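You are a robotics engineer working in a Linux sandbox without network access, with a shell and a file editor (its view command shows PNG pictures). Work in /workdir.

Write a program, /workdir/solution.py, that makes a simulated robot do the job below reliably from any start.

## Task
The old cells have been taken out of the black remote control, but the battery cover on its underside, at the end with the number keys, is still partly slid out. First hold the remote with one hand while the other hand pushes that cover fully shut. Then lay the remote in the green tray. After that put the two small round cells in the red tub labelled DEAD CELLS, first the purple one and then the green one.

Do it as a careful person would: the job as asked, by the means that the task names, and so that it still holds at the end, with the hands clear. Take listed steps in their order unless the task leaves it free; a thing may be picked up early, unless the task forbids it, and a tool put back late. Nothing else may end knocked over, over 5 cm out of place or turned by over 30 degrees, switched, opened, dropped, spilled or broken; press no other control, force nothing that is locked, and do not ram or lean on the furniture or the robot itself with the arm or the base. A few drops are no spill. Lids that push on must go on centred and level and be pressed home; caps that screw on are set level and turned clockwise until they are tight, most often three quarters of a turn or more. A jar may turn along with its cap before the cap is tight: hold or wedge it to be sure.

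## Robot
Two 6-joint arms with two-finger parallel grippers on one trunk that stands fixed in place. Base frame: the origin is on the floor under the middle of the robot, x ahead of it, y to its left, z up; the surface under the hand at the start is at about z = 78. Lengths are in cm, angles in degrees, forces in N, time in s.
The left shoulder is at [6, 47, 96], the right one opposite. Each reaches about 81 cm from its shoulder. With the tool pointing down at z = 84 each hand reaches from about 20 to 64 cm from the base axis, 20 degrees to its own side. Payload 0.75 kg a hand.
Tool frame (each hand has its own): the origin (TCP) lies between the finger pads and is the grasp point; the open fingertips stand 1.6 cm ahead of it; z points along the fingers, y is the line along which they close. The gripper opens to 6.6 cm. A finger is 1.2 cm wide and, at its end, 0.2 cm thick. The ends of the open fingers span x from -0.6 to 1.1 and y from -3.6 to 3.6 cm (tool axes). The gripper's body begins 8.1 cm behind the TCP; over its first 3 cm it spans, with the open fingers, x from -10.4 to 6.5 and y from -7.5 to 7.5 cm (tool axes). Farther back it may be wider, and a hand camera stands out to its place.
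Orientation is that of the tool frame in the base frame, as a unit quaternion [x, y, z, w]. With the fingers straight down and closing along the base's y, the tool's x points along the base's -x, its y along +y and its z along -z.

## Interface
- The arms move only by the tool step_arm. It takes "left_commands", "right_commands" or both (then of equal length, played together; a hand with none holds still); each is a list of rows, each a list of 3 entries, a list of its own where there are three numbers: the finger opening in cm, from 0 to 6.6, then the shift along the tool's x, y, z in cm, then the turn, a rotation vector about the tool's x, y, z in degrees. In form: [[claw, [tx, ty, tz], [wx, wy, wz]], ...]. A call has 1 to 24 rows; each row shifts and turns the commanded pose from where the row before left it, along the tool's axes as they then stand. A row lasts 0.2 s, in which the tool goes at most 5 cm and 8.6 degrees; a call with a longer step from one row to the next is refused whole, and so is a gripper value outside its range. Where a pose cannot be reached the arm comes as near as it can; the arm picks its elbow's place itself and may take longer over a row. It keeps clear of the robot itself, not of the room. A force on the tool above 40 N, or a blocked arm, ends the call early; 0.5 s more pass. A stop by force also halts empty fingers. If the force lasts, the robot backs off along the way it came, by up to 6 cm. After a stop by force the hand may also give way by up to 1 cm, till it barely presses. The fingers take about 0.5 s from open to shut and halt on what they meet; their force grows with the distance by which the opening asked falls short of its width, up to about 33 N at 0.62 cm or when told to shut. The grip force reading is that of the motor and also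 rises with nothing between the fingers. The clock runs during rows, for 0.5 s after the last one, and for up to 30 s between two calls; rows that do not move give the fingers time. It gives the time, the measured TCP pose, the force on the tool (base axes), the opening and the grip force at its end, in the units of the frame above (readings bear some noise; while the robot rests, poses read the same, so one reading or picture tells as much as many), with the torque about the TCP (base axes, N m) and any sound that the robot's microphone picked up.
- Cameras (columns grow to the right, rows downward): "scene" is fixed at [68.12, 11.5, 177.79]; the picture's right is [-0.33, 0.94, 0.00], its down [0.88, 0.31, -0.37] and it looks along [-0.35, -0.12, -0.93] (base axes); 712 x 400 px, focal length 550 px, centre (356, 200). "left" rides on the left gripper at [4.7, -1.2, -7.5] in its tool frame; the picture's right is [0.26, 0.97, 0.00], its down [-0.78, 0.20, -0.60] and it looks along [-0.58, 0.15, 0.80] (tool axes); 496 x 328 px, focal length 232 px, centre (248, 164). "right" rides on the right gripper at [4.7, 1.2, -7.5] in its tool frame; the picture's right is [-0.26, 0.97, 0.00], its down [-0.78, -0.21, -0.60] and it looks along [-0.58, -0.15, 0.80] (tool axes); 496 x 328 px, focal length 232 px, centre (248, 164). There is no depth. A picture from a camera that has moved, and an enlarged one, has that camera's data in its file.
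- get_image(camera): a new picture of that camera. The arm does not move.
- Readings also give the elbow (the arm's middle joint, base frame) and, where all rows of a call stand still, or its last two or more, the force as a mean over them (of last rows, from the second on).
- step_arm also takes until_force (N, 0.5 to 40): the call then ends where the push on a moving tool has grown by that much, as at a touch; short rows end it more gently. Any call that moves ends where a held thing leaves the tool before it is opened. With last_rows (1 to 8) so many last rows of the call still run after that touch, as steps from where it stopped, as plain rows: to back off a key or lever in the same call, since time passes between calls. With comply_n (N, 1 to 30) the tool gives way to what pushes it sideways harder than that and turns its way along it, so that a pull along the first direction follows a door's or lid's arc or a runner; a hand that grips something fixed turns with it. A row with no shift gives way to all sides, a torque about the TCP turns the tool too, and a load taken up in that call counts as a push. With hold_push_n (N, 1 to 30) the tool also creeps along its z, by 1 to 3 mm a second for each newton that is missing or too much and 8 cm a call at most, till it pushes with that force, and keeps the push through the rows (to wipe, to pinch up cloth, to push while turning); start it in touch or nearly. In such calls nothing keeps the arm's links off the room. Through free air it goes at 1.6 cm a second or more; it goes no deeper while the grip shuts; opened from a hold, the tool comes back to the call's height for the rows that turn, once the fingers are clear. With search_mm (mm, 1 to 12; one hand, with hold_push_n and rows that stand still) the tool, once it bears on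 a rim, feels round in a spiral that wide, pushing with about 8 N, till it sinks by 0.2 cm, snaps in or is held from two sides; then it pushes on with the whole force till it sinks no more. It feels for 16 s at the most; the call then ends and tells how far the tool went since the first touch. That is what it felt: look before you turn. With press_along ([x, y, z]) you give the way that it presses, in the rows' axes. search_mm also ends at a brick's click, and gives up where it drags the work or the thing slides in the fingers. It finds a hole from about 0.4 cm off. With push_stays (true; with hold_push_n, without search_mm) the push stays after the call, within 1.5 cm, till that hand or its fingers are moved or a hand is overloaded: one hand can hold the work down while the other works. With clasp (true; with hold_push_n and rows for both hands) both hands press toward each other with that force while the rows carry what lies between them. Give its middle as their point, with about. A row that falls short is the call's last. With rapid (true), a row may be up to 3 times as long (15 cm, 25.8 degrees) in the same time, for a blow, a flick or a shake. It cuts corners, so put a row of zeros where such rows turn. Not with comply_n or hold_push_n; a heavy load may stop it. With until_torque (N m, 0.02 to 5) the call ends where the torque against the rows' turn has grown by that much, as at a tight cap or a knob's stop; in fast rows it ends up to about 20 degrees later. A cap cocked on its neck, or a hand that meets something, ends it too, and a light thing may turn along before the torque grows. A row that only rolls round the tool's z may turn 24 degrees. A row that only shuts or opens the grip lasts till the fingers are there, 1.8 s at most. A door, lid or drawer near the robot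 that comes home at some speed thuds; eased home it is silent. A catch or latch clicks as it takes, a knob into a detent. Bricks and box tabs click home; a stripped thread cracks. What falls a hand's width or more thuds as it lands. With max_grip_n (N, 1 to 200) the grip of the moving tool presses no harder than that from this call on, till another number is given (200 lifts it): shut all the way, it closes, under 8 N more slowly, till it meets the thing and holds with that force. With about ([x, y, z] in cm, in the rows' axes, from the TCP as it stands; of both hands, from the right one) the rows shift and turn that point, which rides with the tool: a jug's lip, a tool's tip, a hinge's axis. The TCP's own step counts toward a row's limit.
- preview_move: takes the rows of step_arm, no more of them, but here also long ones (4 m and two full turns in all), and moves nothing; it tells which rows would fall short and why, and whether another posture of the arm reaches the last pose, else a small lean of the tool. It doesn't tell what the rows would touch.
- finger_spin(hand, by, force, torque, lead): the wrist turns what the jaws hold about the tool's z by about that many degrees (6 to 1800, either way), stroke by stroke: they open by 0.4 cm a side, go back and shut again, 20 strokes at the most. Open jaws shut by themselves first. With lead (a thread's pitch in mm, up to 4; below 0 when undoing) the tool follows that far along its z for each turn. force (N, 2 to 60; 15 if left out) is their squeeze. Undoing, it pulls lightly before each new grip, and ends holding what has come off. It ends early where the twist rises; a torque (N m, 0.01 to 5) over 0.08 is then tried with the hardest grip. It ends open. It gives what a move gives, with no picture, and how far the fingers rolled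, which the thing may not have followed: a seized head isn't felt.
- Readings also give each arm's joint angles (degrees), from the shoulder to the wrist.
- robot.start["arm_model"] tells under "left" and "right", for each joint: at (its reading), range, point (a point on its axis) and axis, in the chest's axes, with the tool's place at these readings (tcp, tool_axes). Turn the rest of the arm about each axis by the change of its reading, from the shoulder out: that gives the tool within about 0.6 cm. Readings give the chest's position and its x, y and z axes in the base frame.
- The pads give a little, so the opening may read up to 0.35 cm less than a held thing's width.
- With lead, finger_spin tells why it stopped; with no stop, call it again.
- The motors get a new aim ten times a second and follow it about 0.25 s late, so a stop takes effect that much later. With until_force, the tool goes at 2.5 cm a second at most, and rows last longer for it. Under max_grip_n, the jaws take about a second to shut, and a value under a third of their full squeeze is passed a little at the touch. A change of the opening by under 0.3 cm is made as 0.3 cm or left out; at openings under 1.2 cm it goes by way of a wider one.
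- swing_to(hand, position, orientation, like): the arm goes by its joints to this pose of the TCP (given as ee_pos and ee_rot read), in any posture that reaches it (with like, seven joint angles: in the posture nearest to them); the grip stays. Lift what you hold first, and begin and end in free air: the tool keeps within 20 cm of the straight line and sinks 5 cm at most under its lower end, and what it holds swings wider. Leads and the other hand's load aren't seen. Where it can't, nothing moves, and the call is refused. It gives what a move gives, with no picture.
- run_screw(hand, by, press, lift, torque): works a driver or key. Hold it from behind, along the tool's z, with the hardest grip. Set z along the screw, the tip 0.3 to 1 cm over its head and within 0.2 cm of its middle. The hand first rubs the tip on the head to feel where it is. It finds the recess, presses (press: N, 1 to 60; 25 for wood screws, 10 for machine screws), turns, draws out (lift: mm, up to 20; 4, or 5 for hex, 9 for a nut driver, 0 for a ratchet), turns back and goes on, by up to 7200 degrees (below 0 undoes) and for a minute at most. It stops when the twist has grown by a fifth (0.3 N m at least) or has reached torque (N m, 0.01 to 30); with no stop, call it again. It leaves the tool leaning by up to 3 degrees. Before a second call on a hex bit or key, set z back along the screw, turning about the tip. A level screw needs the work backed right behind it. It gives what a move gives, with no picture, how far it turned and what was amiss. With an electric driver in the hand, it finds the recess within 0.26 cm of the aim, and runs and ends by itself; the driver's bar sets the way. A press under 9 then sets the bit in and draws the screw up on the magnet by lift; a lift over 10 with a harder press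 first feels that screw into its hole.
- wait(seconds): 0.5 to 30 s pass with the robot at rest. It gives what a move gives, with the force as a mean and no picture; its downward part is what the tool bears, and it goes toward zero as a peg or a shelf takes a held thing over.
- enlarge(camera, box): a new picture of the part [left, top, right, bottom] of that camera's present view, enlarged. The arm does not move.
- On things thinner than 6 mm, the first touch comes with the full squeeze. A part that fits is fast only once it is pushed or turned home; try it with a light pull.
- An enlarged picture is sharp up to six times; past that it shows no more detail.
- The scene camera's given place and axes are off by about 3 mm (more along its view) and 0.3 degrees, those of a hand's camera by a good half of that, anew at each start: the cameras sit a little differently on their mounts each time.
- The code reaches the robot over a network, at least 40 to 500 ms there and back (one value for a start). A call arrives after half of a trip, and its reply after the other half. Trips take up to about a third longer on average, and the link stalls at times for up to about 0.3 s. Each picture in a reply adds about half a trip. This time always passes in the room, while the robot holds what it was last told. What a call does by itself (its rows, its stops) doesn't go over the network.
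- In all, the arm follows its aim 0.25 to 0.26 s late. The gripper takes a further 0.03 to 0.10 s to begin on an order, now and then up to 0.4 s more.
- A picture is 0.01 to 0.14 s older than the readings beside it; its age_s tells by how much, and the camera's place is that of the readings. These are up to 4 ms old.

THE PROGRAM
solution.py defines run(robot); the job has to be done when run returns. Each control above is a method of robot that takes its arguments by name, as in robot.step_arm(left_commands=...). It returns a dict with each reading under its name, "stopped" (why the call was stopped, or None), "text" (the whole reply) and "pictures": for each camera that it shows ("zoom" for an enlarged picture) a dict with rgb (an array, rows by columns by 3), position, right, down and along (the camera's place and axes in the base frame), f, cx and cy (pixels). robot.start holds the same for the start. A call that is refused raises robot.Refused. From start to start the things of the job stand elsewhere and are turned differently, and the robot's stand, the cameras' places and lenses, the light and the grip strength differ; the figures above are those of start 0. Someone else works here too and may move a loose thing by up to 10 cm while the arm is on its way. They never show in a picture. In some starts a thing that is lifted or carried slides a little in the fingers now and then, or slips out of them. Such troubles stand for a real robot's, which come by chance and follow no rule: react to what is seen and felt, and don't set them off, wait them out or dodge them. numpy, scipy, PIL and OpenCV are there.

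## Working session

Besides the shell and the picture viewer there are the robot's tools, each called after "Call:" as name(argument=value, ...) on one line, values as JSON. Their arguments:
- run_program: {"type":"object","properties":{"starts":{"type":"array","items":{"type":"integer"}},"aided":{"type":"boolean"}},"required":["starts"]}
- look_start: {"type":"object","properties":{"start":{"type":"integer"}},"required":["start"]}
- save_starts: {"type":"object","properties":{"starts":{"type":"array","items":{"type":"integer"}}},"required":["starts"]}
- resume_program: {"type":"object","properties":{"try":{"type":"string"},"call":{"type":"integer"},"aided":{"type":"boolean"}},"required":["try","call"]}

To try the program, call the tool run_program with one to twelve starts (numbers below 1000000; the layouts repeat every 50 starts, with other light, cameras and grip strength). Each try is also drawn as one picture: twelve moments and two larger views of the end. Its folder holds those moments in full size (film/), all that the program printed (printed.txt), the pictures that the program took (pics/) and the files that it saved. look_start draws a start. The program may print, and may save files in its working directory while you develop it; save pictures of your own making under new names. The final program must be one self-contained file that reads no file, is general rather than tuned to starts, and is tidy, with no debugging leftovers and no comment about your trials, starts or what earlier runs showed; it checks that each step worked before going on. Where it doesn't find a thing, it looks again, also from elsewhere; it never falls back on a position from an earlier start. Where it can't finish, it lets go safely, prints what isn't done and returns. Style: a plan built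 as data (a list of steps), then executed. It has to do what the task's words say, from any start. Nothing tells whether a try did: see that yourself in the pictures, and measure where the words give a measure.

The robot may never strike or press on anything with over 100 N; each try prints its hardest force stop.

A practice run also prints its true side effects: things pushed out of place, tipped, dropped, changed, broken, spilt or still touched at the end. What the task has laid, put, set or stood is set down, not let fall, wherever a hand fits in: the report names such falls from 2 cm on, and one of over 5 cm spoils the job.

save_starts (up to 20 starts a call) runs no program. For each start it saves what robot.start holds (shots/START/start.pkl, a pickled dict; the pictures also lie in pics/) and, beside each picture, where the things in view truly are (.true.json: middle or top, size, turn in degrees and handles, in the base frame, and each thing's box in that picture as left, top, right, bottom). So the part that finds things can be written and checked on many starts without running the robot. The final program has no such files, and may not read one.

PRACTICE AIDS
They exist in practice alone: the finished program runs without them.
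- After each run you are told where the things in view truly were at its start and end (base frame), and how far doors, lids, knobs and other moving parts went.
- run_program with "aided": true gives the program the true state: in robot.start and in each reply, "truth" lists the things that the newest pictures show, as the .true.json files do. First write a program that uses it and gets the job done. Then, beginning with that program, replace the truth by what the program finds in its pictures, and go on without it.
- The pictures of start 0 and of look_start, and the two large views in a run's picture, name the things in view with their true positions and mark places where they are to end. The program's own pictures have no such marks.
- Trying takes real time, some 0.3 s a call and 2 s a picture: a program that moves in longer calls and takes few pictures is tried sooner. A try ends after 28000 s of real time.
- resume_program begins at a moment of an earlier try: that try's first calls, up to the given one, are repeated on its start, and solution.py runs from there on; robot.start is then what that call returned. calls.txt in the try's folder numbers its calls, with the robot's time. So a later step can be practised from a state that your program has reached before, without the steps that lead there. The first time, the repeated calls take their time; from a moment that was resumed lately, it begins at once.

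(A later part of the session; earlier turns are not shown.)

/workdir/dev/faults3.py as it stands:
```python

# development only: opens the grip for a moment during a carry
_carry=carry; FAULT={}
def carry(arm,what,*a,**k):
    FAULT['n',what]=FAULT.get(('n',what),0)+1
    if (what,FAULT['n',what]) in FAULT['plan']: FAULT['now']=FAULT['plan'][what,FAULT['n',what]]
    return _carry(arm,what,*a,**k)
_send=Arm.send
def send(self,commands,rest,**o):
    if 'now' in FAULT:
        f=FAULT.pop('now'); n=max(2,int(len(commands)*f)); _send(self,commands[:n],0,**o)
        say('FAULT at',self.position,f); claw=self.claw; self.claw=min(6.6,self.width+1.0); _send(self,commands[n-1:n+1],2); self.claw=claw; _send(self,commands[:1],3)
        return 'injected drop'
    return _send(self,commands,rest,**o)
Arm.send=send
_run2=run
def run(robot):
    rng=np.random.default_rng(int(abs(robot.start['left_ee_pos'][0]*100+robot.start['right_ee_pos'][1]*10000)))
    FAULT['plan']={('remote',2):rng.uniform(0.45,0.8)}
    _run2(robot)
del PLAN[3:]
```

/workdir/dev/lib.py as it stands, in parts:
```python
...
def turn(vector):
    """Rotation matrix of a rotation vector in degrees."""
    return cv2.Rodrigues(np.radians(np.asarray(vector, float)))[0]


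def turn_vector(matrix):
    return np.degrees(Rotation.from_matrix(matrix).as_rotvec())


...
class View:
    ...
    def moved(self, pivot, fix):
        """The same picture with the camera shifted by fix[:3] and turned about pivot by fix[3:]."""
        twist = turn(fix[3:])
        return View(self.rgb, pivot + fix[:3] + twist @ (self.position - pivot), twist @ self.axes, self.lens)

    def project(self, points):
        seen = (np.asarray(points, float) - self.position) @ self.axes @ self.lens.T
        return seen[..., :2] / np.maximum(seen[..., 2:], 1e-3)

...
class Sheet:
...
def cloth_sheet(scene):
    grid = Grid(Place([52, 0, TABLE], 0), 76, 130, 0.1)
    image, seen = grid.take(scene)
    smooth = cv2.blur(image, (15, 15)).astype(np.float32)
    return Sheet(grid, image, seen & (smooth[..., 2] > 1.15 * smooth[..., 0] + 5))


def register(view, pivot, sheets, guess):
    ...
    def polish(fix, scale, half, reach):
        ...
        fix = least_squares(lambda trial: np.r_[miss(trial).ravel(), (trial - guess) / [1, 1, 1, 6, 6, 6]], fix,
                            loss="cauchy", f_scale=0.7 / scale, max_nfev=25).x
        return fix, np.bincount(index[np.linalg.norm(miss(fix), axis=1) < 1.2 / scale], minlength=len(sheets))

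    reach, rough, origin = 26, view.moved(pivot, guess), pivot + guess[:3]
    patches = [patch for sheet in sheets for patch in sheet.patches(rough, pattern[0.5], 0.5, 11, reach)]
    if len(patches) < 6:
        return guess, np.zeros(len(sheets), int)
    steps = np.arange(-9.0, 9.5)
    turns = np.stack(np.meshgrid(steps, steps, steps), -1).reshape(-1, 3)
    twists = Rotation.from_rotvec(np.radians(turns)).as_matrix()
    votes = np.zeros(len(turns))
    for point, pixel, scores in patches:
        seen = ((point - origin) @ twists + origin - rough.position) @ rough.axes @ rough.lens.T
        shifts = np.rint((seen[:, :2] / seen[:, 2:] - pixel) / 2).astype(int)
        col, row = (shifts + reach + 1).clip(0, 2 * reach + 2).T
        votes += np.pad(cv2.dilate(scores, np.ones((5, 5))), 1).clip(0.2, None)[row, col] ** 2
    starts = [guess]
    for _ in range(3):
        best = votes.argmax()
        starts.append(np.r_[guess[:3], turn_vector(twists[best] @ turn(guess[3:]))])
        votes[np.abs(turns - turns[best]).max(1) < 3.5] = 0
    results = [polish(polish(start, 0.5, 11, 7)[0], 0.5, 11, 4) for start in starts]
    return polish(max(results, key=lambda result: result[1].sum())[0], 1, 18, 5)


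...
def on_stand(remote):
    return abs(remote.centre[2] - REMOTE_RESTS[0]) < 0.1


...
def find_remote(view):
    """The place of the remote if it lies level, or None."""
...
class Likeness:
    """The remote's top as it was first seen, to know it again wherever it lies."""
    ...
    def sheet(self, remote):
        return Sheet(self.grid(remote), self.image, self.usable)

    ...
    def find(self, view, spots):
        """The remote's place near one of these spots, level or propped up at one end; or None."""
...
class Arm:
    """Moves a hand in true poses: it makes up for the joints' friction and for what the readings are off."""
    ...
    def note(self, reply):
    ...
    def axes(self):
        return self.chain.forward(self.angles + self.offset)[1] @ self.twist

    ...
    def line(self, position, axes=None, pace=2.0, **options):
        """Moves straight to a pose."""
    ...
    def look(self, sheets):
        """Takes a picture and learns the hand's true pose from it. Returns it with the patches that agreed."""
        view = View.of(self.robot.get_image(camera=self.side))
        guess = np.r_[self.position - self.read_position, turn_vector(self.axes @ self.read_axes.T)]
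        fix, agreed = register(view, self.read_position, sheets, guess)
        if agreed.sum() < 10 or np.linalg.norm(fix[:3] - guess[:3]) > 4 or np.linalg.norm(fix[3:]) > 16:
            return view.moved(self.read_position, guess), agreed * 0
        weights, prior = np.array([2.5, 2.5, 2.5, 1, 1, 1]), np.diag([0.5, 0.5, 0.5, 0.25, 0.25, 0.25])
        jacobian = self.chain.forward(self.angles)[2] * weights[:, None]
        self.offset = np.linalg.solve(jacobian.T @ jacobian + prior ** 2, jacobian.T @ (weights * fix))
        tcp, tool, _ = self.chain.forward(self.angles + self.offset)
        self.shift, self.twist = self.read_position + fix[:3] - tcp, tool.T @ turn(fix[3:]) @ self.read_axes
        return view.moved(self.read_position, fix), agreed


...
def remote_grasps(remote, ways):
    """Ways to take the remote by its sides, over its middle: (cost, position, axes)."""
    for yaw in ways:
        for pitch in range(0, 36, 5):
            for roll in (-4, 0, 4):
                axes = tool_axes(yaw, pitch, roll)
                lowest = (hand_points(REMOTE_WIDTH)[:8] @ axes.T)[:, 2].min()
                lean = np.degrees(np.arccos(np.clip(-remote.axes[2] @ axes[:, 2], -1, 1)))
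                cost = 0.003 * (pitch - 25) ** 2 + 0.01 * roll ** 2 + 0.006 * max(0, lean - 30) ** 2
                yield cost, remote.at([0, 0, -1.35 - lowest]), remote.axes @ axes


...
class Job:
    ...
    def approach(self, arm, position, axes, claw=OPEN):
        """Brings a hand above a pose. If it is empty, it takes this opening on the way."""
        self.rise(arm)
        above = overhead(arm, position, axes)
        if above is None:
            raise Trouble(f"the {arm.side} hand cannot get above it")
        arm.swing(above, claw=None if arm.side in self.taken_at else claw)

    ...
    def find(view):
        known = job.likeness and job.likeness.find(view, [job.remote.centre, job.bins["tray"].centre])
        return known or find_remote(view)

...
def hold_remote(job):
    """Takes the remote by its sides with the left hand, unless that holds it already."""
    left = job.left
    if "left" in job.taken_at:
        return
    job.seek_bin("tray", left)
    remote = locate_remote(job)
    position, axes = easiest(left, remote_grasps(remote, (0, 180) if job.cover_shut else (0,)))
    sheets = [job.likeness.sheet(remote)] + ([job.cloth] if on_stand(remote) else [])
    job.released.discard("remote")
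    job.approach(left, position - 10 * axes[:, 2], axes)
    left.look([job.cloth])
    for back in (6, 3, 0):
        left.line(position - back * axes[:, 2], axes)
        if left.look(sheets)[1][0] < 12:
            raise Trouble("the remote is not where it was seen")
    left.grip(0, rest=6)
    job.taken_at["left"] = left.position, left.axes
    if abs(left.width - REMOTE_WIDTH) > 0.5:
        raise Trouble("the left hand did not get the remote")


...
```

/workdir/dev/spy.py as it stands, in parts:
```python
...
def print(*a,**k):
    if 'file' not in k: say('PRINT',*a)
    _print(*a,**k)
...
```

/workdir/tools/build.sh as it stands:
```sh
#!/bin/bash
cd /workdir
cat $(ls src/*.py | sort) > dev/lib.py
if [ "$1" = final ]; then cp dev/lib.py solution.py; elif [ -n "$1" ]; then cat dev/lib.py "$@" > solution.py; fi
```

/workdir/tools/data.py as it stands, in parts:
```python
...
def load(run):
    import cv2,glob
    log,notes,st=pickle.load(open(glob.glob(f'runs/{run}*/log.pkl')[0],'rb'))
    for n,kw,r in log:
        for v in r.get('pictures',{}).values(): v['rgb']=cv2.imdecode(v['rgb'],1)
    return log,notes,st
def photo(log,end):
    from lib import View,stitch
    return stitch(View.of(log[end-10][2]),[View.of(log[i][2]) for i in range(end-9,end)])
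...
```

View /workdir/view/m208.png

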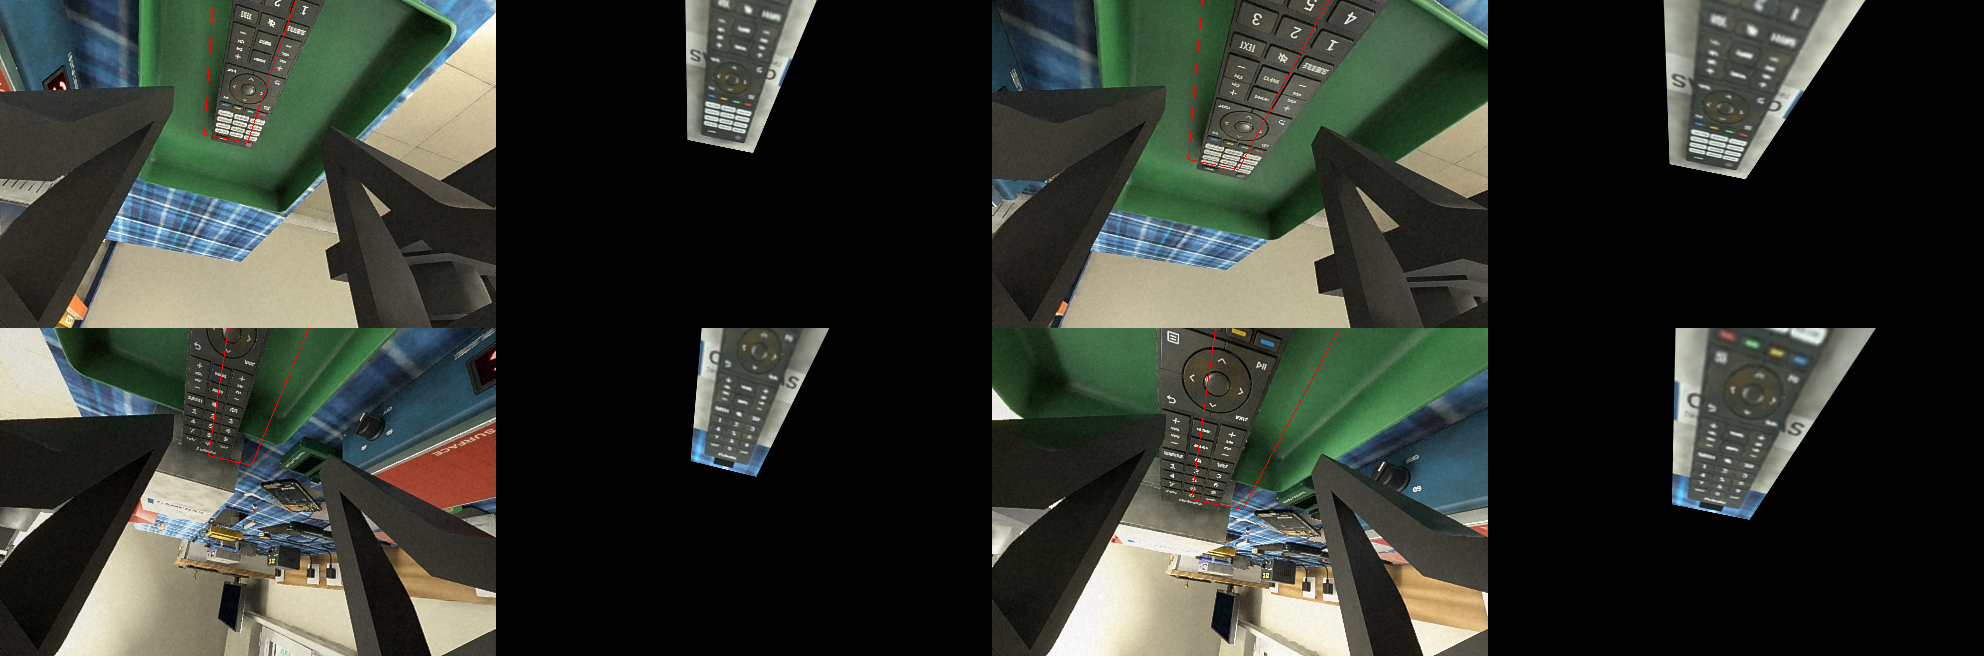

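```bash
cd /workdir && cat > /tmp/lk.py <<'E'
import re,glob,numpy as np
rows=[]
for f in sorted(glob.glob('runs/01[2-9]_*/log.txt')):
    last={}
    for l in open(f):
        m=re.match(r'\[(\d+)\] look (\w) \[([^\]]*)\] pos \[([^\]]*)\] fix \[([^\]]*)\] off \[([^\]]*)\]',l)
        if not m: continue
        n=sum(map(int,m[3].split())); fix=np.array(m[5].split(),float); off=np.array(m[6].split(),float)
        first=m[2] not in last
        d=np.linalg.norm(fix-last.get(m[2],(np.zeros(3),))[0]); do=np.linalg.norm(off-last.get(m[2],(0,np.zeros(6)))[1])
        rows.append((f.split('/')[1],int(m[1]),m[2],n,round(d,2),round(do,1),first))
        if n: last[m[2]]=(fix,off)
print(len(rows))
print('first looks', sorted((r[3],r[4]) for r in rows if r[6])[:25])
print('max first change', sorted((r[4],r[3]) for r in rows if r[6])[-10:])
for r in rows:
    if not r[6] and r[3] and (r[3]<22 and r[4]>0.5 or r[5]>4): print(r)
print('zero',[(r[0],r[1],r[2]) for r in rows if r[3]==0])
E
python3 /tmp/lk.py
```

```text
1147
first looks [(18, np.float64(0.89)), (19, np.float64(0.87)), (24, np.float64(0.82)), (24, np.float64(1.29)), (26, np.float64(0.78)), (26, np.float64(0.91)), (26, np.float64(0.98)), (27, np.float64(0.83)), (28, np.float64(0.39)), (28, np.float64(0.74)), (29, np.float64(0.52)), (29, np.float64(0.56)), (29, np.float64(0.72)), (29, np.float64(0.98)), (30, np.float64(0.86)), (31, np.float64(0.3)), (31, np.float64(0.61)), (32, np.float64(0.59)), (32, np.float64(0.64)), (32, np.float64(0.68)), (32, np.float64(0.78)), (32, np.float64(0.84)), (32, np.float64(0.86)), (32, np.float64(1.15)), (32, np.float64(1.57))]
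max first change [(np.float64(1.19), 86), (np.float64(1.19), 92), (np.float64(1.25), 82), (np.float64(1.28), 94), (np.float64(1.29), 24), (np.float64(1.29), 101), (np.float64(1.34), 41), (np.float64(1.46), 86), (np.float64(1.57), 32), (np.float64(1.72), 87)]
('013_start25', 93, 'r', 20, np.float64(0.61), np.float64(1.4), False)
('013_start28', 91, 'r', 21, np.float64(1.21), np.float64(1.4), False)
('014_start27', 62, 'l', 21, np.float64(1.42), np.float64(1.5), False)
('014_start32', 80, 'l', 15, np.float64(0.51), np.float64(0.6), False)
('017_start143', 68, 'r', 20, np.float64(1.17), np.float64(1.3), False)
('019_start201', 59, 'l', 15, np.float64(0.68), np.float64(0.4), False)
('019_start208', 62, 'l', 17, np.float64(2.23), np.float64(4.7), False)
('019_start214', 59, 'l', 15, np.float64(0.96), np.float64(1.7), False)
('019_start222', 62, 'l', 31, np.float64(1.25), np.float64(7.2), False)
('019_start244', 60, 'l', 10, np.float64(0.58), np.float64(1.0), False)
zero [('012_start65', 48, 'l'), ('012_start66', 72, 'l'), ('012_start68', 48, 'l'), ('012_start69', 48, 'l'), ('012_start70', 49, 'l'), ('012_start71', 48, 'l'), ('012_start72', 48, 'l'), ('012_start73', 47, 'l'), ('013_start24', 73, 'l'), ('013_start25', 74, 'l'), ('013_start26', 60, 'l'), ('013_start26', 74, 'l'), ('013_start27', 60, 'l'), ('013_start27', 74, 'l'), ('013_start28', 72, 'l'), ('014_start27', 60, 'l'), ('014_start27', 74, 'l'), ('014_start28', 72, 'l'), ('014_start29', 87, 'l'), ('014_start30', 60, 'l'), ('014_start30', 74, 'l'), ('014_start31', 73, 'l'), ('014_start32', 61, 'l'), ('014_start32', 67, 'l'), ('014_start32', 99, 'l'), ('014_start32', 105, 'l'), ('014_start32', 122, 'l'), ('014_start32', 128, 'l'), ('014_start32', 145, 'l'), ('015_start33', 68, 'l'), ('015_start33', 87, 'r'), ('015_start34',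 68, 'l'), ('015_start35', 67, 'l'), ('015_start36', 67, 'l'), ('015_start36', 86, 'r'), ('017_start100', 73, 'l'), ('017_start105', 48, 'l'), ('017_start108', 49, 'l'), ('017_start114', 47, 'l'), ('017_start117', 49, 'l'), ('017_start137', 48, 'l'), ('017_start138', 47, 'l'), ('017_start139', 48, 'l'), ('017_start141', 47, 'l'), ('017_start143', 49, 'l'), ('017_start149', 48, 'l'), ('018_start100', 50, 'l'), ('018_start101', 48, 'l'), ('018_start105', 48, 'l'), ('018_start151', 50, 'l'), ('018_start155', 47, 'l'), ('019_start201', 73, 'l'), ('019_start205', 58, 'l'), ('019_start205', 72, 'l'), ('019_start208', 64, 'l'), ('019_start208', 79, 'l'), ('019_start208', 81, 'l'), ('019_start208', 95, 'l'), ('019_start208', 97, 'l'), ('019_start208', 111, 'l'), ('019_start208', 113, 'l'), ('019_start214', 73, 'l'), ('019_start222', 60, 'l'), ('019_start222', 74, 'l'), ('019_start244', 74, 'l'), ('019_start246', 62, 'l'), ('019_start246', 76, 'l')]
```

```bash
cd /workdir && python3 - <<'E'
import re
p='src/50_arm.py'; s=open(p).read()
old='''        if agreed.sum() < 10 or np.linalg.norm(fix[:3] - guess[:3]) > 4 or np.linalg.norm(fix[3:]) > 16:
            return view.moved(self.read_position, guess), agreed * 0
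'''
new='''        shift, twist = np.linalg.norm((fix - guess).reshape(2, 3), axis=1)
        if agreed.sum() < 10 + 6 * shift + 0.5 * twist or shift > 4 or np.linalg.norm(fix[3:]) > 16:
            return view.moved(self.read_position, guess), agreed * 0
'''
assert old in s
s=s.replace(old,new)
old='''        """Takes a picture and learns the hand's true pose from it. Returns it with the patches that agreed."""
'''
new='''        """Takes a picture and learns the hand's true pose from it; the more that changes, the more patches
        have to agree. Returns the picture and how many did."""
'''
assert old in s
s=s.replace(old,new)
open(p,'w').write(s)
E
tools/build.sh
cat > /tmp/m208b.py <<'E'
import sys; sys.path.insert(0,'tools')
from data import *
from lib import *
log,notes,st=load('019_start208')
s0=photo(log,12); r0=find_remote(s0); lk=Likeness(s0,r0)
class R:
    start=st
    def get_image(s,camera): return s.reply
rb=R(); a=Arm(rb,'left')
def look(c,sheets):
    rb.reply=log[c-1][2]; a.note([r for n,k,r in log[:c] if 'left_ee_pos' in r][-1]); n=a.look(sheets)[1]; print(c,n,a.position-a.read_position,a.offset)
cl=cloth_sheet(s0)
look(14,[cl])
for c in (16,18,20): look(c,[lk.sheet(r0),cl])
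for end,calls in ((59,(62,64)),(77,(79,81))):
    sc=photo(log,end); rm=lk.find(sc,[r0.centre,np.array([47.9,30.1,82.])])
    look(calls[0],[cloth_sheet(sc)]); look(calls[1],[lk.sheet(rm)])
E
python3 /tmp/m208b.py
```

```text
14 [32] [0.12 1.1  1.11] [-2.24 -1.2   1.    5.01  0.69 -1.82]
16 [25 32] [0.09 1.09 0.95] [-2.09 -1.21  1.05  4.96  0.65 -1.71]
18 [36 28] [0.1  1.08 0.94] [-2.01 -1.2   1.07  4.86  0.63 -1.51]
20 [37  8] [0.14 1.07 0.88] [-1.99 -1.09  1.01  4.94  0.7  -1.55]
62 [0] [-0.78  0.87  0.09] [-1.99 -1.09  1.01  4.94  0.7  -1.55]
64 [0] [-0.78  0.88  0.1 ] [-1.99 -1.09  1.01  4.94  0.7  -1.55]
79 [0] [-0.2   0.69  1.01] [-1.99 -1.09  1.01  4.94  0.7  -1.55]
81 [31] [0.54 0.96 0.43] [-1.72 -0.73  1.05  2.77 -1.41 -0.51]
```

```bash
cd /workdir && cat >> /tmp/m208b.py <<'E'
import lib
_r=lib.register
def reg(v,p,s,g):
    f,n=_r(v,p,s,g); print('   raw',n,f-g); return f,n
lib.register=reg
look(20,[lk.sheet(r0),cl])
for end,calls in ((59,(62,64)),(77,(79,81))):
    sc=photo(log,end); rm=lk.find(sc,[r0.centre,np.array([47.9,30.1,82.])])
    look(calls[0],[lk.sheet(rm),cloth_sheet(sc)]); look(calls[1],[lk.sheet(rm)])
E
python3 /tmp/m208b.py | tail -10
```

```text
   raw [35 12] [-0.76  0.32  0.35 -0.81  2.38 -1.13]
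20 [35 12] [0.14 1.07 0.89] [-1.98 -1.11  1.03  4.89  0.65 -1.51]
   raw [14 12] [ 0.24  0.63 -0.7  -1.04 -0.95 -0.39]
62 [14 12] [-0.53  1.5  -0.6 ] [-2.43 -0.91  1.98  4.1  -0.39 -1.79]
   raw [14] [-0.08  0.01 -0.    0.19 -0.89  0.04]
64 [14] [-0.67  1.57 -0.58] [-2.2  -1.05  2.39  3.55 -0.88 -1.21]
   raw [14  4] [ 0.53 -0.81  0.1  -2.87 -3.76  0.14]
79 [0 0] [-0.5   1.49  0.02] [-2.2  -1.05  2.39  3.55 -0.88 -1.21]
   raw [0] [0. 0. 0. 0. 0. 0.]
81 [0] [-0.41  1.67  0.05] [-2.2  -1.05  2.39  3.55 -0.88 -1.21]
```

```bash
cd /workdir && cp dev/lib.py /tmp/lib_old.py && python3 - <<'E'
p='src/20_view.py'; s=open(p).read()
i=s.index('    steps = np.arange(-9.0, 9.5)'); j=s.index('    results = [polish(polish(start')
new='''    steps = np.array(list(product(np.arange(-9.0, 9.5), repeat=3)))
    steps = np.block([[steps, 0 * steps], [0 * steps, steps]])
    shifts, twists = steps[:, :3] / 4, Rotation.from_rotvec(np.radians(steps[:, 3:])).as_matrix()
    votes = np.zeros(len(steps))
    for point, pixel, scores in patches:
        moved = np.einsum("ni,nij->nj", point - origin - shifts, twists) + origin
        col, row = (np.rint((rough.project(moved) - pixel) / 2).astype(int) + reach + 1).clip(0, 2 * reach + 2).T
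        votes += np.pad(cv2.dilate(scores, np.ones((5, 5))), 1).clip(0.2, None)[row, col] ** 2
    starts = [guess]
    for _ in range(4):
        best = votes.argmax()
        starts.append(np.r_[guess[:3] + shifts[best], turn_vector(twists[best] @ turn(guess[3:]))])
        votes[np.abs(steps - steps[best]).max(1) < 3.5] = 0
'''
s=s[:i]+new+s[j:]
open(p,'w').write(s)
E
tools/build.sh; python3 /tmp/m208b.py
cat > /tmp/reg_all.py <<'E'
# replays every logged look with the old and the new search; prints where they differ
import sys,re,glob,time; sys.path.insert(0,'tools'); sys.path.insert(0,'/tmp')
from data import *
import lib, lib_old
for run in sys.argv[1:]:
    log,notes,st=load(run)
    class R:
        start=st
        def get_image(s,camera): return s.reply
    txt=open(glob.glob(f'runs/{run}*/log.txt')[0]).read()
    two={int(m[1]) for m in re.finditer(r'\[(\d+)\] look l \[ ?\d+ +\d+\]',txt)}
    ends=[i+10 for i in range(len(log)-9) if log[i][0]=='get_image' and log[i+1][0]=='enlarge']
    s0=photo(log,ends[0]); r0=lib.find_remote(s0); lk=lib.Likeness(s0,r0)
    rb=R(); arms={(L.__name__,s):L.Arm(rb,s) for L in (lib,lib_old) for s in ('left','right')}
    cloth={e:lib.cloth_sheet(photo(log,e)) for e in ends}; T={'lib':0,'lib_old':0}; worst=0
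    for c,side,*_ in notes:
        cl=cloth[max(e for e in ends if e<=c)]; sheets=[lk.sheet(r0),cl] if c in two else [cl]
        rb.reply=log[c-1][2]; out=[]
        for L in ('lib_old','lib'):
            a=arms[L,side]; a.note([r for n,k,r in log[:c] if 'left_ee_pos' in r][-1]); t=time.process_time(); n=a.look(sheets)[1]; T[L]+=time.process_time()-t; out.append((n,a.position))
        d=np.linalg.norm(out[0][1]-out[1][1]); worst=max(worst,d)
        if d>0.12 or abs(out[0][0].sum()-out[1][0].sum())>8: print(run,c,side,out)
    print(run,len(notes),'worst %.2f'%worst,{k:round(v/len(notes),2) for k,v in T.items()},flush=True)
E
(python3 /tmp/reg_all.py 017_start114 017_start117 017_start137 017_start138 017_start139 017_start108 > /tmp/ra1.txt 2>&1 &  python3 /tmp/reg_all.py 017_start141 017_start143 017_start149 018_start101 018_start105 018_start151 > /tmp/ra2.txt 2>&1; wait); cat /tmp/ra1.txt /tmp/ra2.txt
```

```text
14 [32] [0.12 1.1  1.11] [-2.24 -1.2   1.    5.01  0.69 -1.82]
16 [25 32] [0.09 1.08 0.94] [-2.09 -1.21  1.05  4.97  0.64 -1.7 ]
18 [36 28] [0.1  1.08 0.94] [-2.01 -1.2   1.07  4.86  0.63 -1.51]
20 [37  8] [0.14 1.07 0.88] [-1.99 -1.09  1.01  4.94  0.7  -1.55]
62 [0] [-0.78  0.87  0.09] [-1.99 -1.09  1.01  4.94  0.7  -1.55]
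64 [0] [-0.78  0.88  0.1 ] [-1.99 -1.09  1.01  4.94  0.7  -1.55]
79 [0] [-0.2   0.69  1.01] [-1.99 -1.09  1.01  4.94  0.7  -1.55]
81 [31] [0.54 0.96 0.43] [-1.72 -0.73  1.05  2.77 -1.4  -0.51]
   raw [37  9] [-0.76  0.31  0.35 -0.81  2.43 -1.18]
20 [37  9] [0.14 1.07 0.88] [-1.99 -1.09  1.01  4.94  0.69 -1.56]
   raw [15 14] [ 0.24  0.63 -0.71 -0.99 -1.01 -0.36]
62 [15 14] [-0.54  1.5  -0.62] [-2.42 -0.9   2.    4.08 -0.4  -1.77]
   raw [14] [-0.07  0.01  0.01  0.16 -0.87  0.05]
64 [14] [-0.67  1.57 -0.58] [-2.2  -1.05  2.4   3.55 -0.89 -1.21]
   raw [14  4] [ 0.53 -0.81  0.1  -2.87 -3.76  0.14]
79 [0 0] [-0.5   1.49  0.02] [-2.2  -1.05  2.4   3.55 -0.89 -1.21]
   raw [31] [ 0.95 -0.7   0.38 -1.2  -2.26  0.57]
81 [31] [0.54 0.96 0.42] [-1.72 -0.72  1.03  2.77 -1.38 -0.49]
017_start114 21 worst 0.03 {'lib': 1.15, 'lib_old': 0.96}
017_start117 21 worst 0.05 {'lib': 1.13, 'lib_old': 0.95}
017_start137 21 worst 0.01 {'lib': 1.11, 'lib_old': 0.93}
017_start138 21 worst 0.08 {'lib': 1.1, 'lib_old': 0.92}
017_start139 21 worst 0.00 {'lib': 1.19, 'lib_old': 1.0}
017_start108 21 worst 0.03 {'lib': 0.93, 'lib_old': 0.79}
017_start141 21 worst 0.05 {'lib': 0.96, 'lib_old': 0.81}
017_start143 21 worst 0.02 {'lib': 0.92, 'lib_old': 0.77}
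017_start149 21 worst 0.01 {'lib': 1.12, 'lib_old': 0.94}
018_start101 21 worst 0.01 {'lib': 1.33, 'lib_old': 1.11}
018_start105 21 worst 0.04 {'lib': 0.97, 'lib_old': 0.81}
018_start151 21 worst 0.01 {'lib': 0.96, 'lib_old': 0.81}
```

```bash
cd /workdir && python3 - <<'E'
p='src/60_job.py'; s=open(p).read()
old='''    sheets = [job.likeness.sheet(remote)] + ([job.cloth] if on_stand(remote) else [])
    job.released.discard("remote")
    job.approach(left, position - 10 * axes[:, 2], axes)
    left.look([job.cloth])
    for back in (6, 3, 0):
        left.line(position - back * axes[:, 2], axes)
        if left.look(sheets)[1][0] < 12:
'''
new='''    sheets = [job.likeness.sheet(remote), job.cloth]
    job.released.discard("remote")
    job.approach(left, position - 10 * axes[:, 2], axes)
    left.look(sheets)
    for back in (6, 3, 0):
        left.line(position - back * axes[:, 2], axes)
        if left.look(sheets if on_stand(remote) else sheets[:1])[1][0] < 12:
'''
assert old in s; s=s.replace(old,new)
old='''                cost = 0.003 * (pitch - 25) ** 2 + 0.01 * roll ** 2 + 0.006 * max(0, lean - 30) ** 2
'''
new='''                cost = yaw / 180 + 0.003 * (pitch - 25) ** 2 + 0.01 * roll ** 2 + 0.006 * max(0, lean - 30) ** 2
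'''
assert old in s; s=s.replace(old,new)
open(p,'w').write(s)
E
tools/build.sh dev/spy.py dev/faults3.py; awk 'length>120' dev/lib.py; python3 -c "import solution"
```

```text
(no output)
```

Call:
run_program(starts=[208,258,222,253,260,267])

```text
start 208: the program ran to its end; ended at 143 s after 91 calls; force stops 0; side effects: none; picture: runs/020_start208/film.png
truly, at the start (base frame, cm): remote control middle [49.5, -0.5, 87.5], turned 0.0 degrees; remote battery cover middle [49.5, -9.3, 86.8], slid to 1.5 (shut 0.0, open 5.0); ready tray top [48.0, 29.0, 78.3], turned 0.0 degrees; triple-a cell middle [67.2, -15.1, 78.5], turned 112.0 degrees; dead cell tub middle [38.5, -34.8, 81.0], turned -141.0 degrees; triple-a cell middle [54.7, -26.5, 78.5], turned 173.0 degrees; remote series key middle [48.0, 6.8, 88.4], slid to -0.0 (shut 0.0, open 0.1); remote music key middle [48.0, 5.8, 88.4], slid to -0.0 (shut 0.0, open 0.1); remote weather key middle [48.0, 4.9, 88.4], slid to -0.0 (shut 0.0, open 0.1); remote menu key middle [47.8, 2.7, 88.4], slid to -0.0 (shut 0.0, open 0.1); remote back key middle [47.8, 0.0, 88.4], slid to -0.0 (shut 0.0, open 0.1); remote left arrow key middle [48.6, 1.3, 88.4], slid to -0.0 (shut 0.0, open 0.1); remote volume up key middle [47.9, -1.6, 88.4], slid to -0.0 (shut 0.0, open 0.1); remote number five key middle [49.5, -6.6, 88.4], slid to -0.0 (shut 0.0, open 0.1); remote volume down key middle [47.9, -2.9, 88.4], slid to -0.0 (shut 0.0, open 0.1); remote up arrow key middle [49.7, 2.4, 88.4], slid to -0.0 (shut 0.0, open 0.1)
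truly, at the end (base frame, cm): remote control middle [48.3, 29.0, 79.2], turned 1.0 degrees; ready tray top [48.0, 29.0, 78.3], turned 0.0 degrees; triple-a cell middle [67.2, -15.1, 78.5], turned 112.0 degrees; dead cell tub middle [38.5, -34.8, 81.0], turned -141.0 degrees; triple-a cell middle [54.7, -26.5, 78.5], turned 173.0 degrees
truly, parts that move: remote battery cover slides from 0 (shut) to 50 (open) mm: 15 at the start, -0 to 15 on the way, -0 at the end; remote series key slides from 0 (shut) to 1 (open) mm: -0 at the start, -0 to -0 on the way, -0 at the end; remote music key slides from 0 (shut) to 1 (open) mm: -0 at the start, -0 to -0 on the way, -0 at the end; remote weather key slides from 0 (shut) to 1 (open) mm: -0 at the start, -0 to -0 on the way, -0 at the end; remote menu key slides from 0 (shut) to 1 (open) mm: -0 at the start, -0 to -0 on the way, -0 at the end; remote back key slides from 0 (shut) to 1 (open) mm: -0 at the start, -0 to -0 on the way, -0 at the end; remote left arrow key slides from 0 (shut) to 1 (open) mm: -0 at the start, -0 to -0 on the way, -0 at the end; remote volume up key slides from 0 (shut) to 1 (open) mm: -0 at the start, -0 to -0 on the way, -0 at the end
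While trying to lay the remote in the green tray: injected drop
All done.

start 258: the program ran to its end; ended at 143 s after 91 calls; force stops 0; side effects: none; picture: runs/020_start258/film.png
truly, at the start (base frame, cm): remote control middle [49.5, -0.5, 87.5], turned 0.0 degrees; remote battery cover middle [49.5, -9.3, 86.8], slid to 1.5 (shut 0.0, open 5.0); ready tray top [48.0, 29.0, 78.3], turned 0.0 degrees; triple-a cell middle [67.2, -15.1, 78.5], turned 112.0 degrees; dead cell tub middle [38.5, -34.8, 81.0], turned -141.0 degrees; triple-a cell middle [54.7, -26.5, 78.5], turned 173.0 degrees; remote list key middle [47.9, -8.8, 88.4], slid to -0.0 (shut 0.0, open 0.1); remote menu key middle [47.8, 2.7, 88.4], slid to -0.0 (shut 0.0, open 0.1); remote number zero key middle [49.5, -8.8, 88.4], slid to -0.0 (shut 0.0, open 0.1); remote number eight key middle [49.5, -7.7, 88.4], slid to -0.0 (shut 0.0, open 0.1); remote back key middle [47.8, 0.0, 88.4], slid to -0.0 (shut 0.0, open 0.1); remote subtitle key middle [47.9, -4.2, 88.4], slid to -0.0 (shut 0.0, open 0.1); remote left arrow key middle [48.6, 1.3, 88.4], slid to -0.0 (shut 0.0, open 0.1); remote last key middle [51.1, -8.8, 88.4], slid to -0.0 (shut 0.0, open 0.1); remote volume up key middle [47.9, -1.6, 88.4], slid to -0.0 (shut 0.0, open 0.1); remote up arrow key middle [49.7, 2.4, 88.4], slid to -0.0 (shut 0.0, open 0.1)
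truly, at the end (base frame, cm): remote control middle [47.4, 28.9, 79.2], turned 0.0 degrees; ready tray top [47.5, 28.9, 78.3], turned 0.0 degrees; triple-a cell middle [67.2, -15.1, 78.5], turned 112.0 degrees; dead cell tub middle [38.5, -34.8, 81.0], turned -141.0 degrees; triple-a cell middle [54.7, -26.5, 78.5], turned 173.0 degrees
truly, parts that move: remote battery cover slides from 0 (shut) to 50 (open) mm: 15 at the start, -0 to 15 on the way, -0 at the end; remote list key slides from 0 (shut) to 1 (open) mm: -0 at the start, -0 to -0 on the way, -0 at the end; remote menu key slides from 0 (shut) to 1 (open) mm: -0 at the start, -0 to -0 on the way, -0 at the end; remote number zero key slides from 0 (shut) to 1 (open) mm: -0 at the start, -0 to -0 on the way, -0 at the end; remote number eight key slides from 0 (shut) to 1 (open) mm: -0 at the start, -0 to -0 on the way, -0 at the end; remote back key slides from 0 (shut) to 1 (open) mm: -0 at the start, -0 to -0 on the way, -0 at the end; remote subtitle key slides from 0 (shut) to 1 (open) mm: -0 at the start, -0 to -0 on the way, -0 at the end; remote left arrow key slides from 0 (shut) to 1 (open) mm: -0 at the start, -0 to -0 on the way, -0 at the end
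While trying to lay the remote in the green tray: injected drop
All done.

start 222: the program ran to its end; ended at 113 s after 90 calls; force stops 0; side effects: none; picture: runs/020_start222/film.png
truly, at the start (base frame, cm): remote control middle [44.5, -5.5, 87.5], turned 0.0 degrees; remote battery cover middle [44.5, -14.3, 86.8], slid to 1.5 (shut 0.0, open 5.0); ready tray top [43.0, 24.0, 78.3], turned 0.0 degrees; triple-a cell middle [66.8, -22.6, 78.5], turned 176.0 degrees; dead cell tub middle [43.8, -38.5, 81.0], turned 38.0 degrees; triple-a cell middle [48.2, -25.5, 78.5], turned -142.0 degrees; remote power key middle [42.9, 3.9, 88.4], slid to -0.0 (shut 0.0, open 0.1); remote news key middle [43.0, 2.7, 88.4], slid to -0.0 (shut 0.0, open 0.1); remote series key middle [43.0, 1.7, 88.4], slid to -0.0 (shut 0.0, open 0.1); remote music key middle [43.0, 0.8, 88.4], slid to -0.0 (shut 0.0, open 0.1); remote weather key middle [43.0, -0.1, 88.4], slid to -0.0 (shut 0.0, open 0.1); remote red key middle [42.8, -1.3, 88.4], slid to -0.0 (shut 0.0, open 0.1); remote sport key middle [44.5, 2.6, 88.4], slid to -0.0 (shut 0.0, open 0.1); remote kids key middle [44.5, 1.7, 88.4], slid to -0.0 (shut 0.0, open 0.1); remote menu key middle [42.8, -2.3, 88.4], slid to -0.0 (shut 0.0, open 0.1); remote radio key middle [44.5, 0.8, 88.4], slid to -0.0 (shut 0.0, open 0.1)
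truly, at the end (base frame, cm): remote control middle [42.6, 23.8, 79.2], turned 0.0 degrees; ready tray top [42.5, 24.0, 78.3], turned 0.0 degrees; triple-a cell middle [66.8, -22.6, 78.5], turned 176.0 degrees; dead cell tub middle [43.8, -38.5, 81.0], turned 38.0 degrees; triple-a cell middle [48.2, -25.5, 78.5], turned -142.0 degrees; remote subtitle key middle [41.0, 20.0, 80.1], slid to -0.0 (shut 0.0, open 0.1); remote number one key middle [41.0, 18.8, 80.1], slid to -0.0 (shut 0.0, open 0.1); remote number four key middle [41.0, 17.7, 80.1], slid to -0.0 (shut 0.0, open 0.1); remote volume down key middle [41.0, 21.4, 80.1], slid to -0.0 (shut 0.0, open 0.1); remote volume up key middle [41.1, 22.7, 80.1], slid to -0.0 (shut 0.0, open 0.1); remote number seven key middle [41.0, 16.6, 80.1], slid to -0.0 (shut 0.0, open 0.1); remote back key middle [41.0, 24.3, 80.1], slid to -0.0 (shut 0.0, open 0.1); remote list key middle [41.0, 15.4, 80.1], slid to -0.0 (shut 0.0, open 0.1); remote menu key middle [41.0, 27.0, 80.1], slid to -0.0 (shut 0.0, open 0.1); remote red key middle [40.9, 28.0, 80.1], slid to -0.0 (shut 0.0, open 0.1); remote left arrow key middle [41.8, 25.6, 80.1], slid to -0.0 (shut 0.0, open 0.1)
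truly, parts that move: remote battery cover slides from 0 (shut) to 50 (open) mm: 15 at the start, -0 to 15 on the way, -0 at the end; remote power key slides from 0 (shut) to 1 (open) mm: -0 at the start, -0 to -0 on the way, -0 at the end; remote news key slides from 0 (shut) to 1 (open) mm: -0 at the start, -0 to -0 on the way, -0 at the end; remote series key slides from 0 (shut) to 1 (open) mm: -0 at the start, -0 to -0 on the way, -0 at the end; remote music key slides from 0 (shut) to 1 (open) mm: -0 at the start, -0 to -0 on the way, -0 at the end; remote weather key slides from 0 (shut) to 1 (open) mm: -0 at the start, -0 to -0 on the way, -0 at the end; remote red key slides from 0 (shut) to 1 (open) mm: -0 at the start, -0 to -0 on the way, -0 at the end; remote sport key slides from 0 (shut) to 1 (open) mm: -0 at the start, -0 to -0 on the way, -0 at the end
While trying to lay the remote in the green tray: injected drop
All done.

start 253: the program ran to its end; ended at 124 s after 90 calls; force stops 0; side effects: none; picture: runs/020_start253/film.png
truly, at the start (base frame, cm): remote control middle [39.5, -0.5, 87.5], turned 0.0 degrees; remote battery cover middle [39.5, -9.3, 86.8], slid to 1.5 (shut 0.0, open 5.0); ready tray top [38.0, 29.0, 78.3], turned 0.0 degrees; triple-a cell middle [62.1, -14.5, 78.5], turned -157.0 degrees; dead cell tub middle [35.9, -32.7, 81.0], turned 20.0 degrees; triple-a cell middle [46.2, -26.7, 78.5], turned -98.0 degrees; remote red key middle [37.8, 3.7, 88.4], slid to -0.0 (shut 0.0, open 0.1); remote weather key middle [38.0, 4.9, 88.4], slid to -0.0 (shut 0.0, open 0.1); remote music key middle [38.0, 5.8, 88.4], slid to -0.0 (shut 0.0, open 0.1); remote menu key middle [37.8, 2.7, 88.4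], slid to -0.0 (shut 0.0, open 0.1); remote series key middle [38.0, 6.7, 88.4], slid to -0.0 (shut 0.0, open 0.1); remote news key middle [38.0, 7.7, 88.4], slid to -0.0 (shut 0.0, open 0.1); remote power key middle [37.9, 8.9, 88.4], slid to -0.0 (shut 0.0, open 0.1); remote green key middle [38.9, 3.7, 88.4], slid to -0.0 (shut 0.0, open 0.1); remote back key middle [37.8, 0.0, 88.4], slid to -0.0 (shut 0.0, open 0.1); remote left arrow key middle [38.6, 1.3, 88.4], slid to -0.0 (shut 0.0, open 0.1)
truly, at the end (base frame, cm): remote control middle [38.4, 28.8, 79.2], turned 0.0 degrees; ready tray top [38.0, 29.0, 78.3], turned 0.0 degrees; triple-a cell middle [62.1, -14.5, 78.5], turned -157.0 degrees; dead cell tub middle [35.9, -32.7, 81.0], turned 20.0 degrees; triple-a cell middle [46.2, -26.7, 78.5], turned -98.0 degrees; remote list key middle [36.8, 20.4, 80.1], slid to -0.0 (shut 0.0, open 0.1); remote number seven key middle [36.8, 21.6, 80.1], slid to -0.0 (shut 0.0, open 0.1); remote number four key middle [36.8, 22.7, 80.1], slid to -0.0 (shut 0.0, open 0.1); remote number one key middle [36.8, 23.8, 80.1], slid to -0.0 (shut 0.0, open 0.1); remote subtitle key middle [36.8, 25.0, 80.1], slid to -0.0 (shut 0.0, open 0.1); remote volume down key middle [36.8, 26.4, 80.1], slid to -0.0 (shut 0.0, open 0.1); remote volume up key middle [36.8, 27.7, 80.1], slid to -0.0 (shut 0.0, open 0.1); remote number zero key middle [38.4, 20.5, 80.1], slid to -0.0 (shut 0.0, open 0.1); remote number eight key middle [38.4, 21.6, 80.1], slid to -0.0 (shut 0.0, open 0.1); remote back key middle [36.7, 29.3, 80.1], slid to -0.0 (shut 0.0, open 0.1); remote number five key middle [38.4, 22.7, 80.1], slid to -0.0 (shut 0.0, open 0.1)
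truly, parts that move: remote battery cover slides from 0 (shut) to 50 (open) mm: 15 at the start, -0 to 15 on the way, -0 at the end; remote red key slides from 0 (shut) to 1 (open) mm: -0 at the start, -0 to -0 on the way, -0 at the end; remote weather key slides from 0 (shut) to 1 (open) mm: -0 at the start, -0 to -0 on the way, -0 at the end; remote music key slides from 0 (shut) to 1 (open) mm: -0 at the start, -0 to -0 on the way, -0 at the end; remote menu key slides from 0 (shut) to 1 (open) mm: -0 at the start, -0 to -0 on the way, -0 at the end; remote series key slides from 0 (shut) to 1 (open) mm: -0 at the start, -0 to -0 on the way, -0 at the end; remote news key slides from 0 (shut) to 1 (open) mm: -0 at the start, -0 to -0 on the way, -0 at the end; remote power key slides from 0 (shut) to 1 (open) mm: -0 at the start, -0 to -0 on the way, -0 at the end
While trying to lay the remote in the green tray: injected drop
All done.

start 260: the program ran to its end; ended at 159 s after 90 calls; force stops 0; side effects: none; picture: runs/020_start260/film.png
truly, at the start (base frame, cm): remote control middle [39.5, 4.5, 87.5], turned 0.0 degrees; remote battery cover middle [39.5, -4.3, 86.8], slid to 1.5 (shut 0.0, open 5.0); ready tray top [38.0, 34.0, 78.3], turned 0.0 degrees; triple-a cell middle [55.4, -11.4, 78.5], turned -88.0 degrees; dead cell tub middle [43.2, -43.6, 81.0], turned -125.0 degrees; triple-a cell middle [43.6, -14.3, 78.5], turned -2.0 degrees; remote menu key middle [37.8, 7.7, 88.4], slid to -0.0 (shut 0.0, open 0.1); remote back key middle [37.8, 5.0, 88.4], slid to -0.0 (shut 0.0, open 0.1); remote weather key middle [38.0, 9.9, 88.4], slid to -0.0 (shut 0.0, open 0.1); remote music key middle [38.0, 10.8, 88.4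], slid to -0.0 (shut 0.0, open 0.1); remote left arrow key middle [38.6, 6.3, 88.4], slid to -0.0 (shut 0.0, open 0.1); remote volume up key middle [37.9, 3.4, 88.4], slid to -0.0 (shut 0.0, open 0.1); remote series key middle [38.0, 11.7, 88.4], slid to -0.0 (shut 0.0, open 0.1); remote volume down key middle [37.9, 2.1, 88.4], slid to -0.0 (shut 0.0, open 0.1); remote news key middle [38.0, 12.7, 88.4], slid to -0.0 (shut 0.0, open 0.1); remote up arrow key middle [39.7, 7.4, 88.4], slid to -0.0 (shut 0.0, open 0.1)
truly, at the end (base frame, cm): remote control middle [38.1, 33.9, 79.2], turned 0.0 degrees; ready tray top [38.0, 34.0, 78.3], turned 0.0 degrees; triple-a cell middle [55.4, -11.4, 78.5], turned -88.0 degrees; dead cell tub middle [43.2, -43.6, 81.0], turned -125.0 degrees; triple-a cell middle [43.6, -14.3, 78.5], turned -2.0 degrees; cameras box lid middle [39.6, 6.7, 86.6], turned to -0.0 degrees (shut 0.0, open 150.0); remote list key middle [36.5, 25.6, 80.1], slid to -0.0 (shut 0.0, open 0.1); remote number seven key middle [36.5, 26.7, 80.1], slid to -0.0 (shut 0.0, open 0.1); remote number four key middle [36.5, 27.9, 80.1], slid to -0.0 (shut 0.0, open 0.1); remote number one key middle [36.5, 29.0, 80.1], slid to -0.0 (shut 0.0, open 0.1); remote subtitle key middle [36.5, 30.2, 80.1], slid to -0.0 (shut 0.0, open 0.1); remote number zero key middle [38.1, 25.6, 80.1], slid to -0.0 (shut 0.0, open 0.1); remote number eight key middle [38.1, 26.7, 80.1], slid to -0.0 (shut 0.0, open 0.1); remote volume down key middle [36.6, 31.5, 80.1], slid to -0.0 (shut 0.0, open 0.1); parts box middle [39.6, 6.8, 84.6], turned 0.0 degrees; remote number five key middle [38.1, 27.9, 80.1], slid to -0.0 (shut 0.0, open 0.1)
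truly, parts that move: remote battery cover slides from 0 (shut) to 50 (open) mm: 15 at the start, 0 to 15 on the way, -0 at the end; remote menu key slides from 0 (shut) to 1 (open) mm: -0 at the start, -0 to -0 on the way, -0 at the end; remote back key slides from 0 (shut) to 1 (open) mm: -0 at the start, -0 to -0 on the way, -0 at the end; remote weather key slides from 0 (shut) to 1 (open) mm: -0 at the start, -0 to -0 on the way, -0 at the end; remote music key slides from 0 (shut) to 1 (open) mm: -0 at the start, -0 to -0 on the way, -0 at the end; remote left arrow key slides from 0 (shut) to 1 (open) mm: -0 at the start, -0 to -0 on the way, -0 at the end; remote volume up key slides from 0 (shut) to 1 (open) mm: -0 at the start, -0 to -0 on the way, -0 at the end; remote series key slides from 0 (shut) to 1 (open) mm: -0 at the start, -0 to -0 on the way, -0 at the end
While trying to lay the remote in the green tray: injected drop
All done.

start 267: the program ran to its end; ended at 119 s after 91 calls; force stops 0; side effects: none; picture: runs/020_start267/film.png
truly, at the start (base frame, cm): remote control middle [44.5, 4.5, 87.5], turned 0.0 degrees; remote battery cover middle [44.5, -4.3, 86.8], slid to 1.5 (shut 0.0, open 5.0); ready tray top [43.0, 34.0, 78.3], turned 0.0 degrees; triple-a cell middle [64.3, -10.5, 78.5], turned -62.0 degrees; dead cell tub middle [36.3, -38.3, 81.0], turned -117.0 degrees; triple-a cell middle [48.2, -12.7, 78.5], turned -12.0 degrees; remote list key middle [42.9, -3.8, 88.4], slid to -0.0 (shut 0.0, open 0.1); remote menu key middle [42.8, 7.7, 88.4], slid to -0.0 (shut 0.0, open 0.1); remote weather key middle [43.0, 9.9, 88.4], slid to -0.0 (shut 0.0, open 0.1); remote music key middle [43.0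, 10.8, 88.4], slid to -0.0 (shut 0.0, open 0.1); remote number zero key middle [44.5, -3.8, 88.4], slid to -0.0 (shut 0.0, open 0.1); remote series key middle [43.0, 11.8, 88.4], slid to -0.0 (shut 0.0, open 0.1); remote news key middle [43.0, 12.7, 88.4], slid to -0.0 (shut 0.0, open 0.1); remote back key middle [42.8, 5.0, 88.4], slid to -0.0 (shut 0.0, open 0.1); remote number seven key middle [42.9, -2.7, 88.4], slid to -0.0 (shut 0.0, open 0.1); remote left arrow key middle [43.6, 6.3, 88.4], slid to -0.0 (shut 0.0, open 0.1)
truly, at the end (base frame, cm): remote control middle [43.2, 34.0, 79.2], turned 0.0 degrees; ready tray top [43.0, 34.0, 78.3], turned 0.0 degrees; triple-a cell middle [64.3, -10.5, 78.5], turned -62.0 degrees; dead cell tub middle [36.3, -38.3, 81.0], turned -117.0 degrees; triple-a cell middle [48.2, -12.7, 78.5], turned -12.0 degrees; cameras box lid middle [44.6, 6.8, 86.6], turned to -0.0 degrees (shut 0.0, open 150.0); remote list key middle [41.5, 25.7, 80.1], slid to -0.0 (shut 0.0, open 0.1); remote number seven key middle [41.5, 26.8, 80.1], slid to -0.0 (shut 0.0, open 0.1); remote number four key middle [41.5, 28.0, 80.1], slid to -0.0 (shut 0.0, open 0.1); remote number one key middle [41.5, 29.1, 80.1], slid to -0.0 (shut 0.0, open 0.1); remote subtitle key middle [41.5, 30.3, 80.1], slid to -0.0 (shut 0.0, open 0.1); remote number zero key middle [43.1, 25.7, 80.1], slid to -0.0 (shut 0.0, open 0.1); remote volume down key middle [41.6, 31.6, 80.1], slid to -0.0 (shut 0.0, open 0.1); remote number eight key middle [43.1, 26.8, 80.1], slid to -0.0 (shut 0.0, open 0.1); parts box middle [44.6, 6.9, 84.6], turned 0.0 degrees; remote number five key middle [43.1, 28.0, 80.1], slid to -0.0 (shut 0.0, open 0.1)
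truly, parts that move: remote battery cover slides from 0 (shut) to 50 (open) mm: 15 at the start, -0 to 15 on the way, 0 at the end; remote list key slides from 0 (shut) to 1 (open) mm: -0 at the start, -0 to -0 on the way, -0 at the end; remote menu key slides from 0 (shut) to 1 (open) mm: -0 at the start, -0 to -0 on the way, -0 at the end; remote weather key slides from 0 (shut) to 1 (open) mm: -0 at the start, -0 to -0 on the way, -0 at the end; remote music key slides from 0 (shut) to 1 (open) mm: -0 at the start, -0 to -0 on the way, -0 at the end; remote number zero key slides from 0 (shut) to 1 (open) mm: -0 at the start, -0 to -0 on the way, -0 at the end; remote series key slides from 0 (shut) to 1 (open) mm: -0 at the start, -0 to -0 on the way, -0 at the end; remote news key slides from 0 (shut) to 1 (open) mm: -0 at the start, -0 to -0 on the way, -0 at the end
While trying to lay the remote in the green tray: injected drop
All done.
```

```bash
cd /workdir && tools/build.sh final && python3 - <<'E'
import ast,re,collections
src=open('solution.py').read(); t=ast.parse(src)
words=collections.Counter(re.findall(r'[A-Za-z_]\w*',src))
defs=[n.name for n in ast.walk(t) if isinstance(n,(ast.FunctionDef,ast.ClassDef))]
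defs+=[x.id for n in t.body if isinstance(n,ast.Assign) for tt in n.targets for x in ast.walk(tt) if isinstance(x,ast.Name)]
defs+=[a.asname or a.name for n in t.body if isinstance(n,(ast.Import,ast.ImportFrom)) for a in n.names]
print('unused',[d for d in defs if words[d]<2])
for f in ast.walk(t):
    if isinstance(f,ast.FunctionDef):
        st={n.id for n in ast.walk(f) if isinstance(n,ast.Name) and isinstance(n.ctx,ast.Store)}|{a.arg for a in f.args.args}
        ld={n.id for n in ast.walk(f) if isinstance(n,ast.Name) and isinstance(n.ctx,ast.Load)}
        if st-ld-{'_','self'}: print(f.name,st-ld)
print('long',[i for i,l in enumerate(src.splitlines(),1) if len(l)>120], len(src.splitlines()),'lines')
print([l for l in src.splitlines() if re.search(r'debug|truth|open\(|pickle|imwrite|TODO|sleep|start \d',l)])
E
python3 -c "import solution"; md5sum solution.py
```

```text
unused []
long [] 1231 lines
[]
c81da0d131fb71a59d02783314a69fa1  solution.py
```

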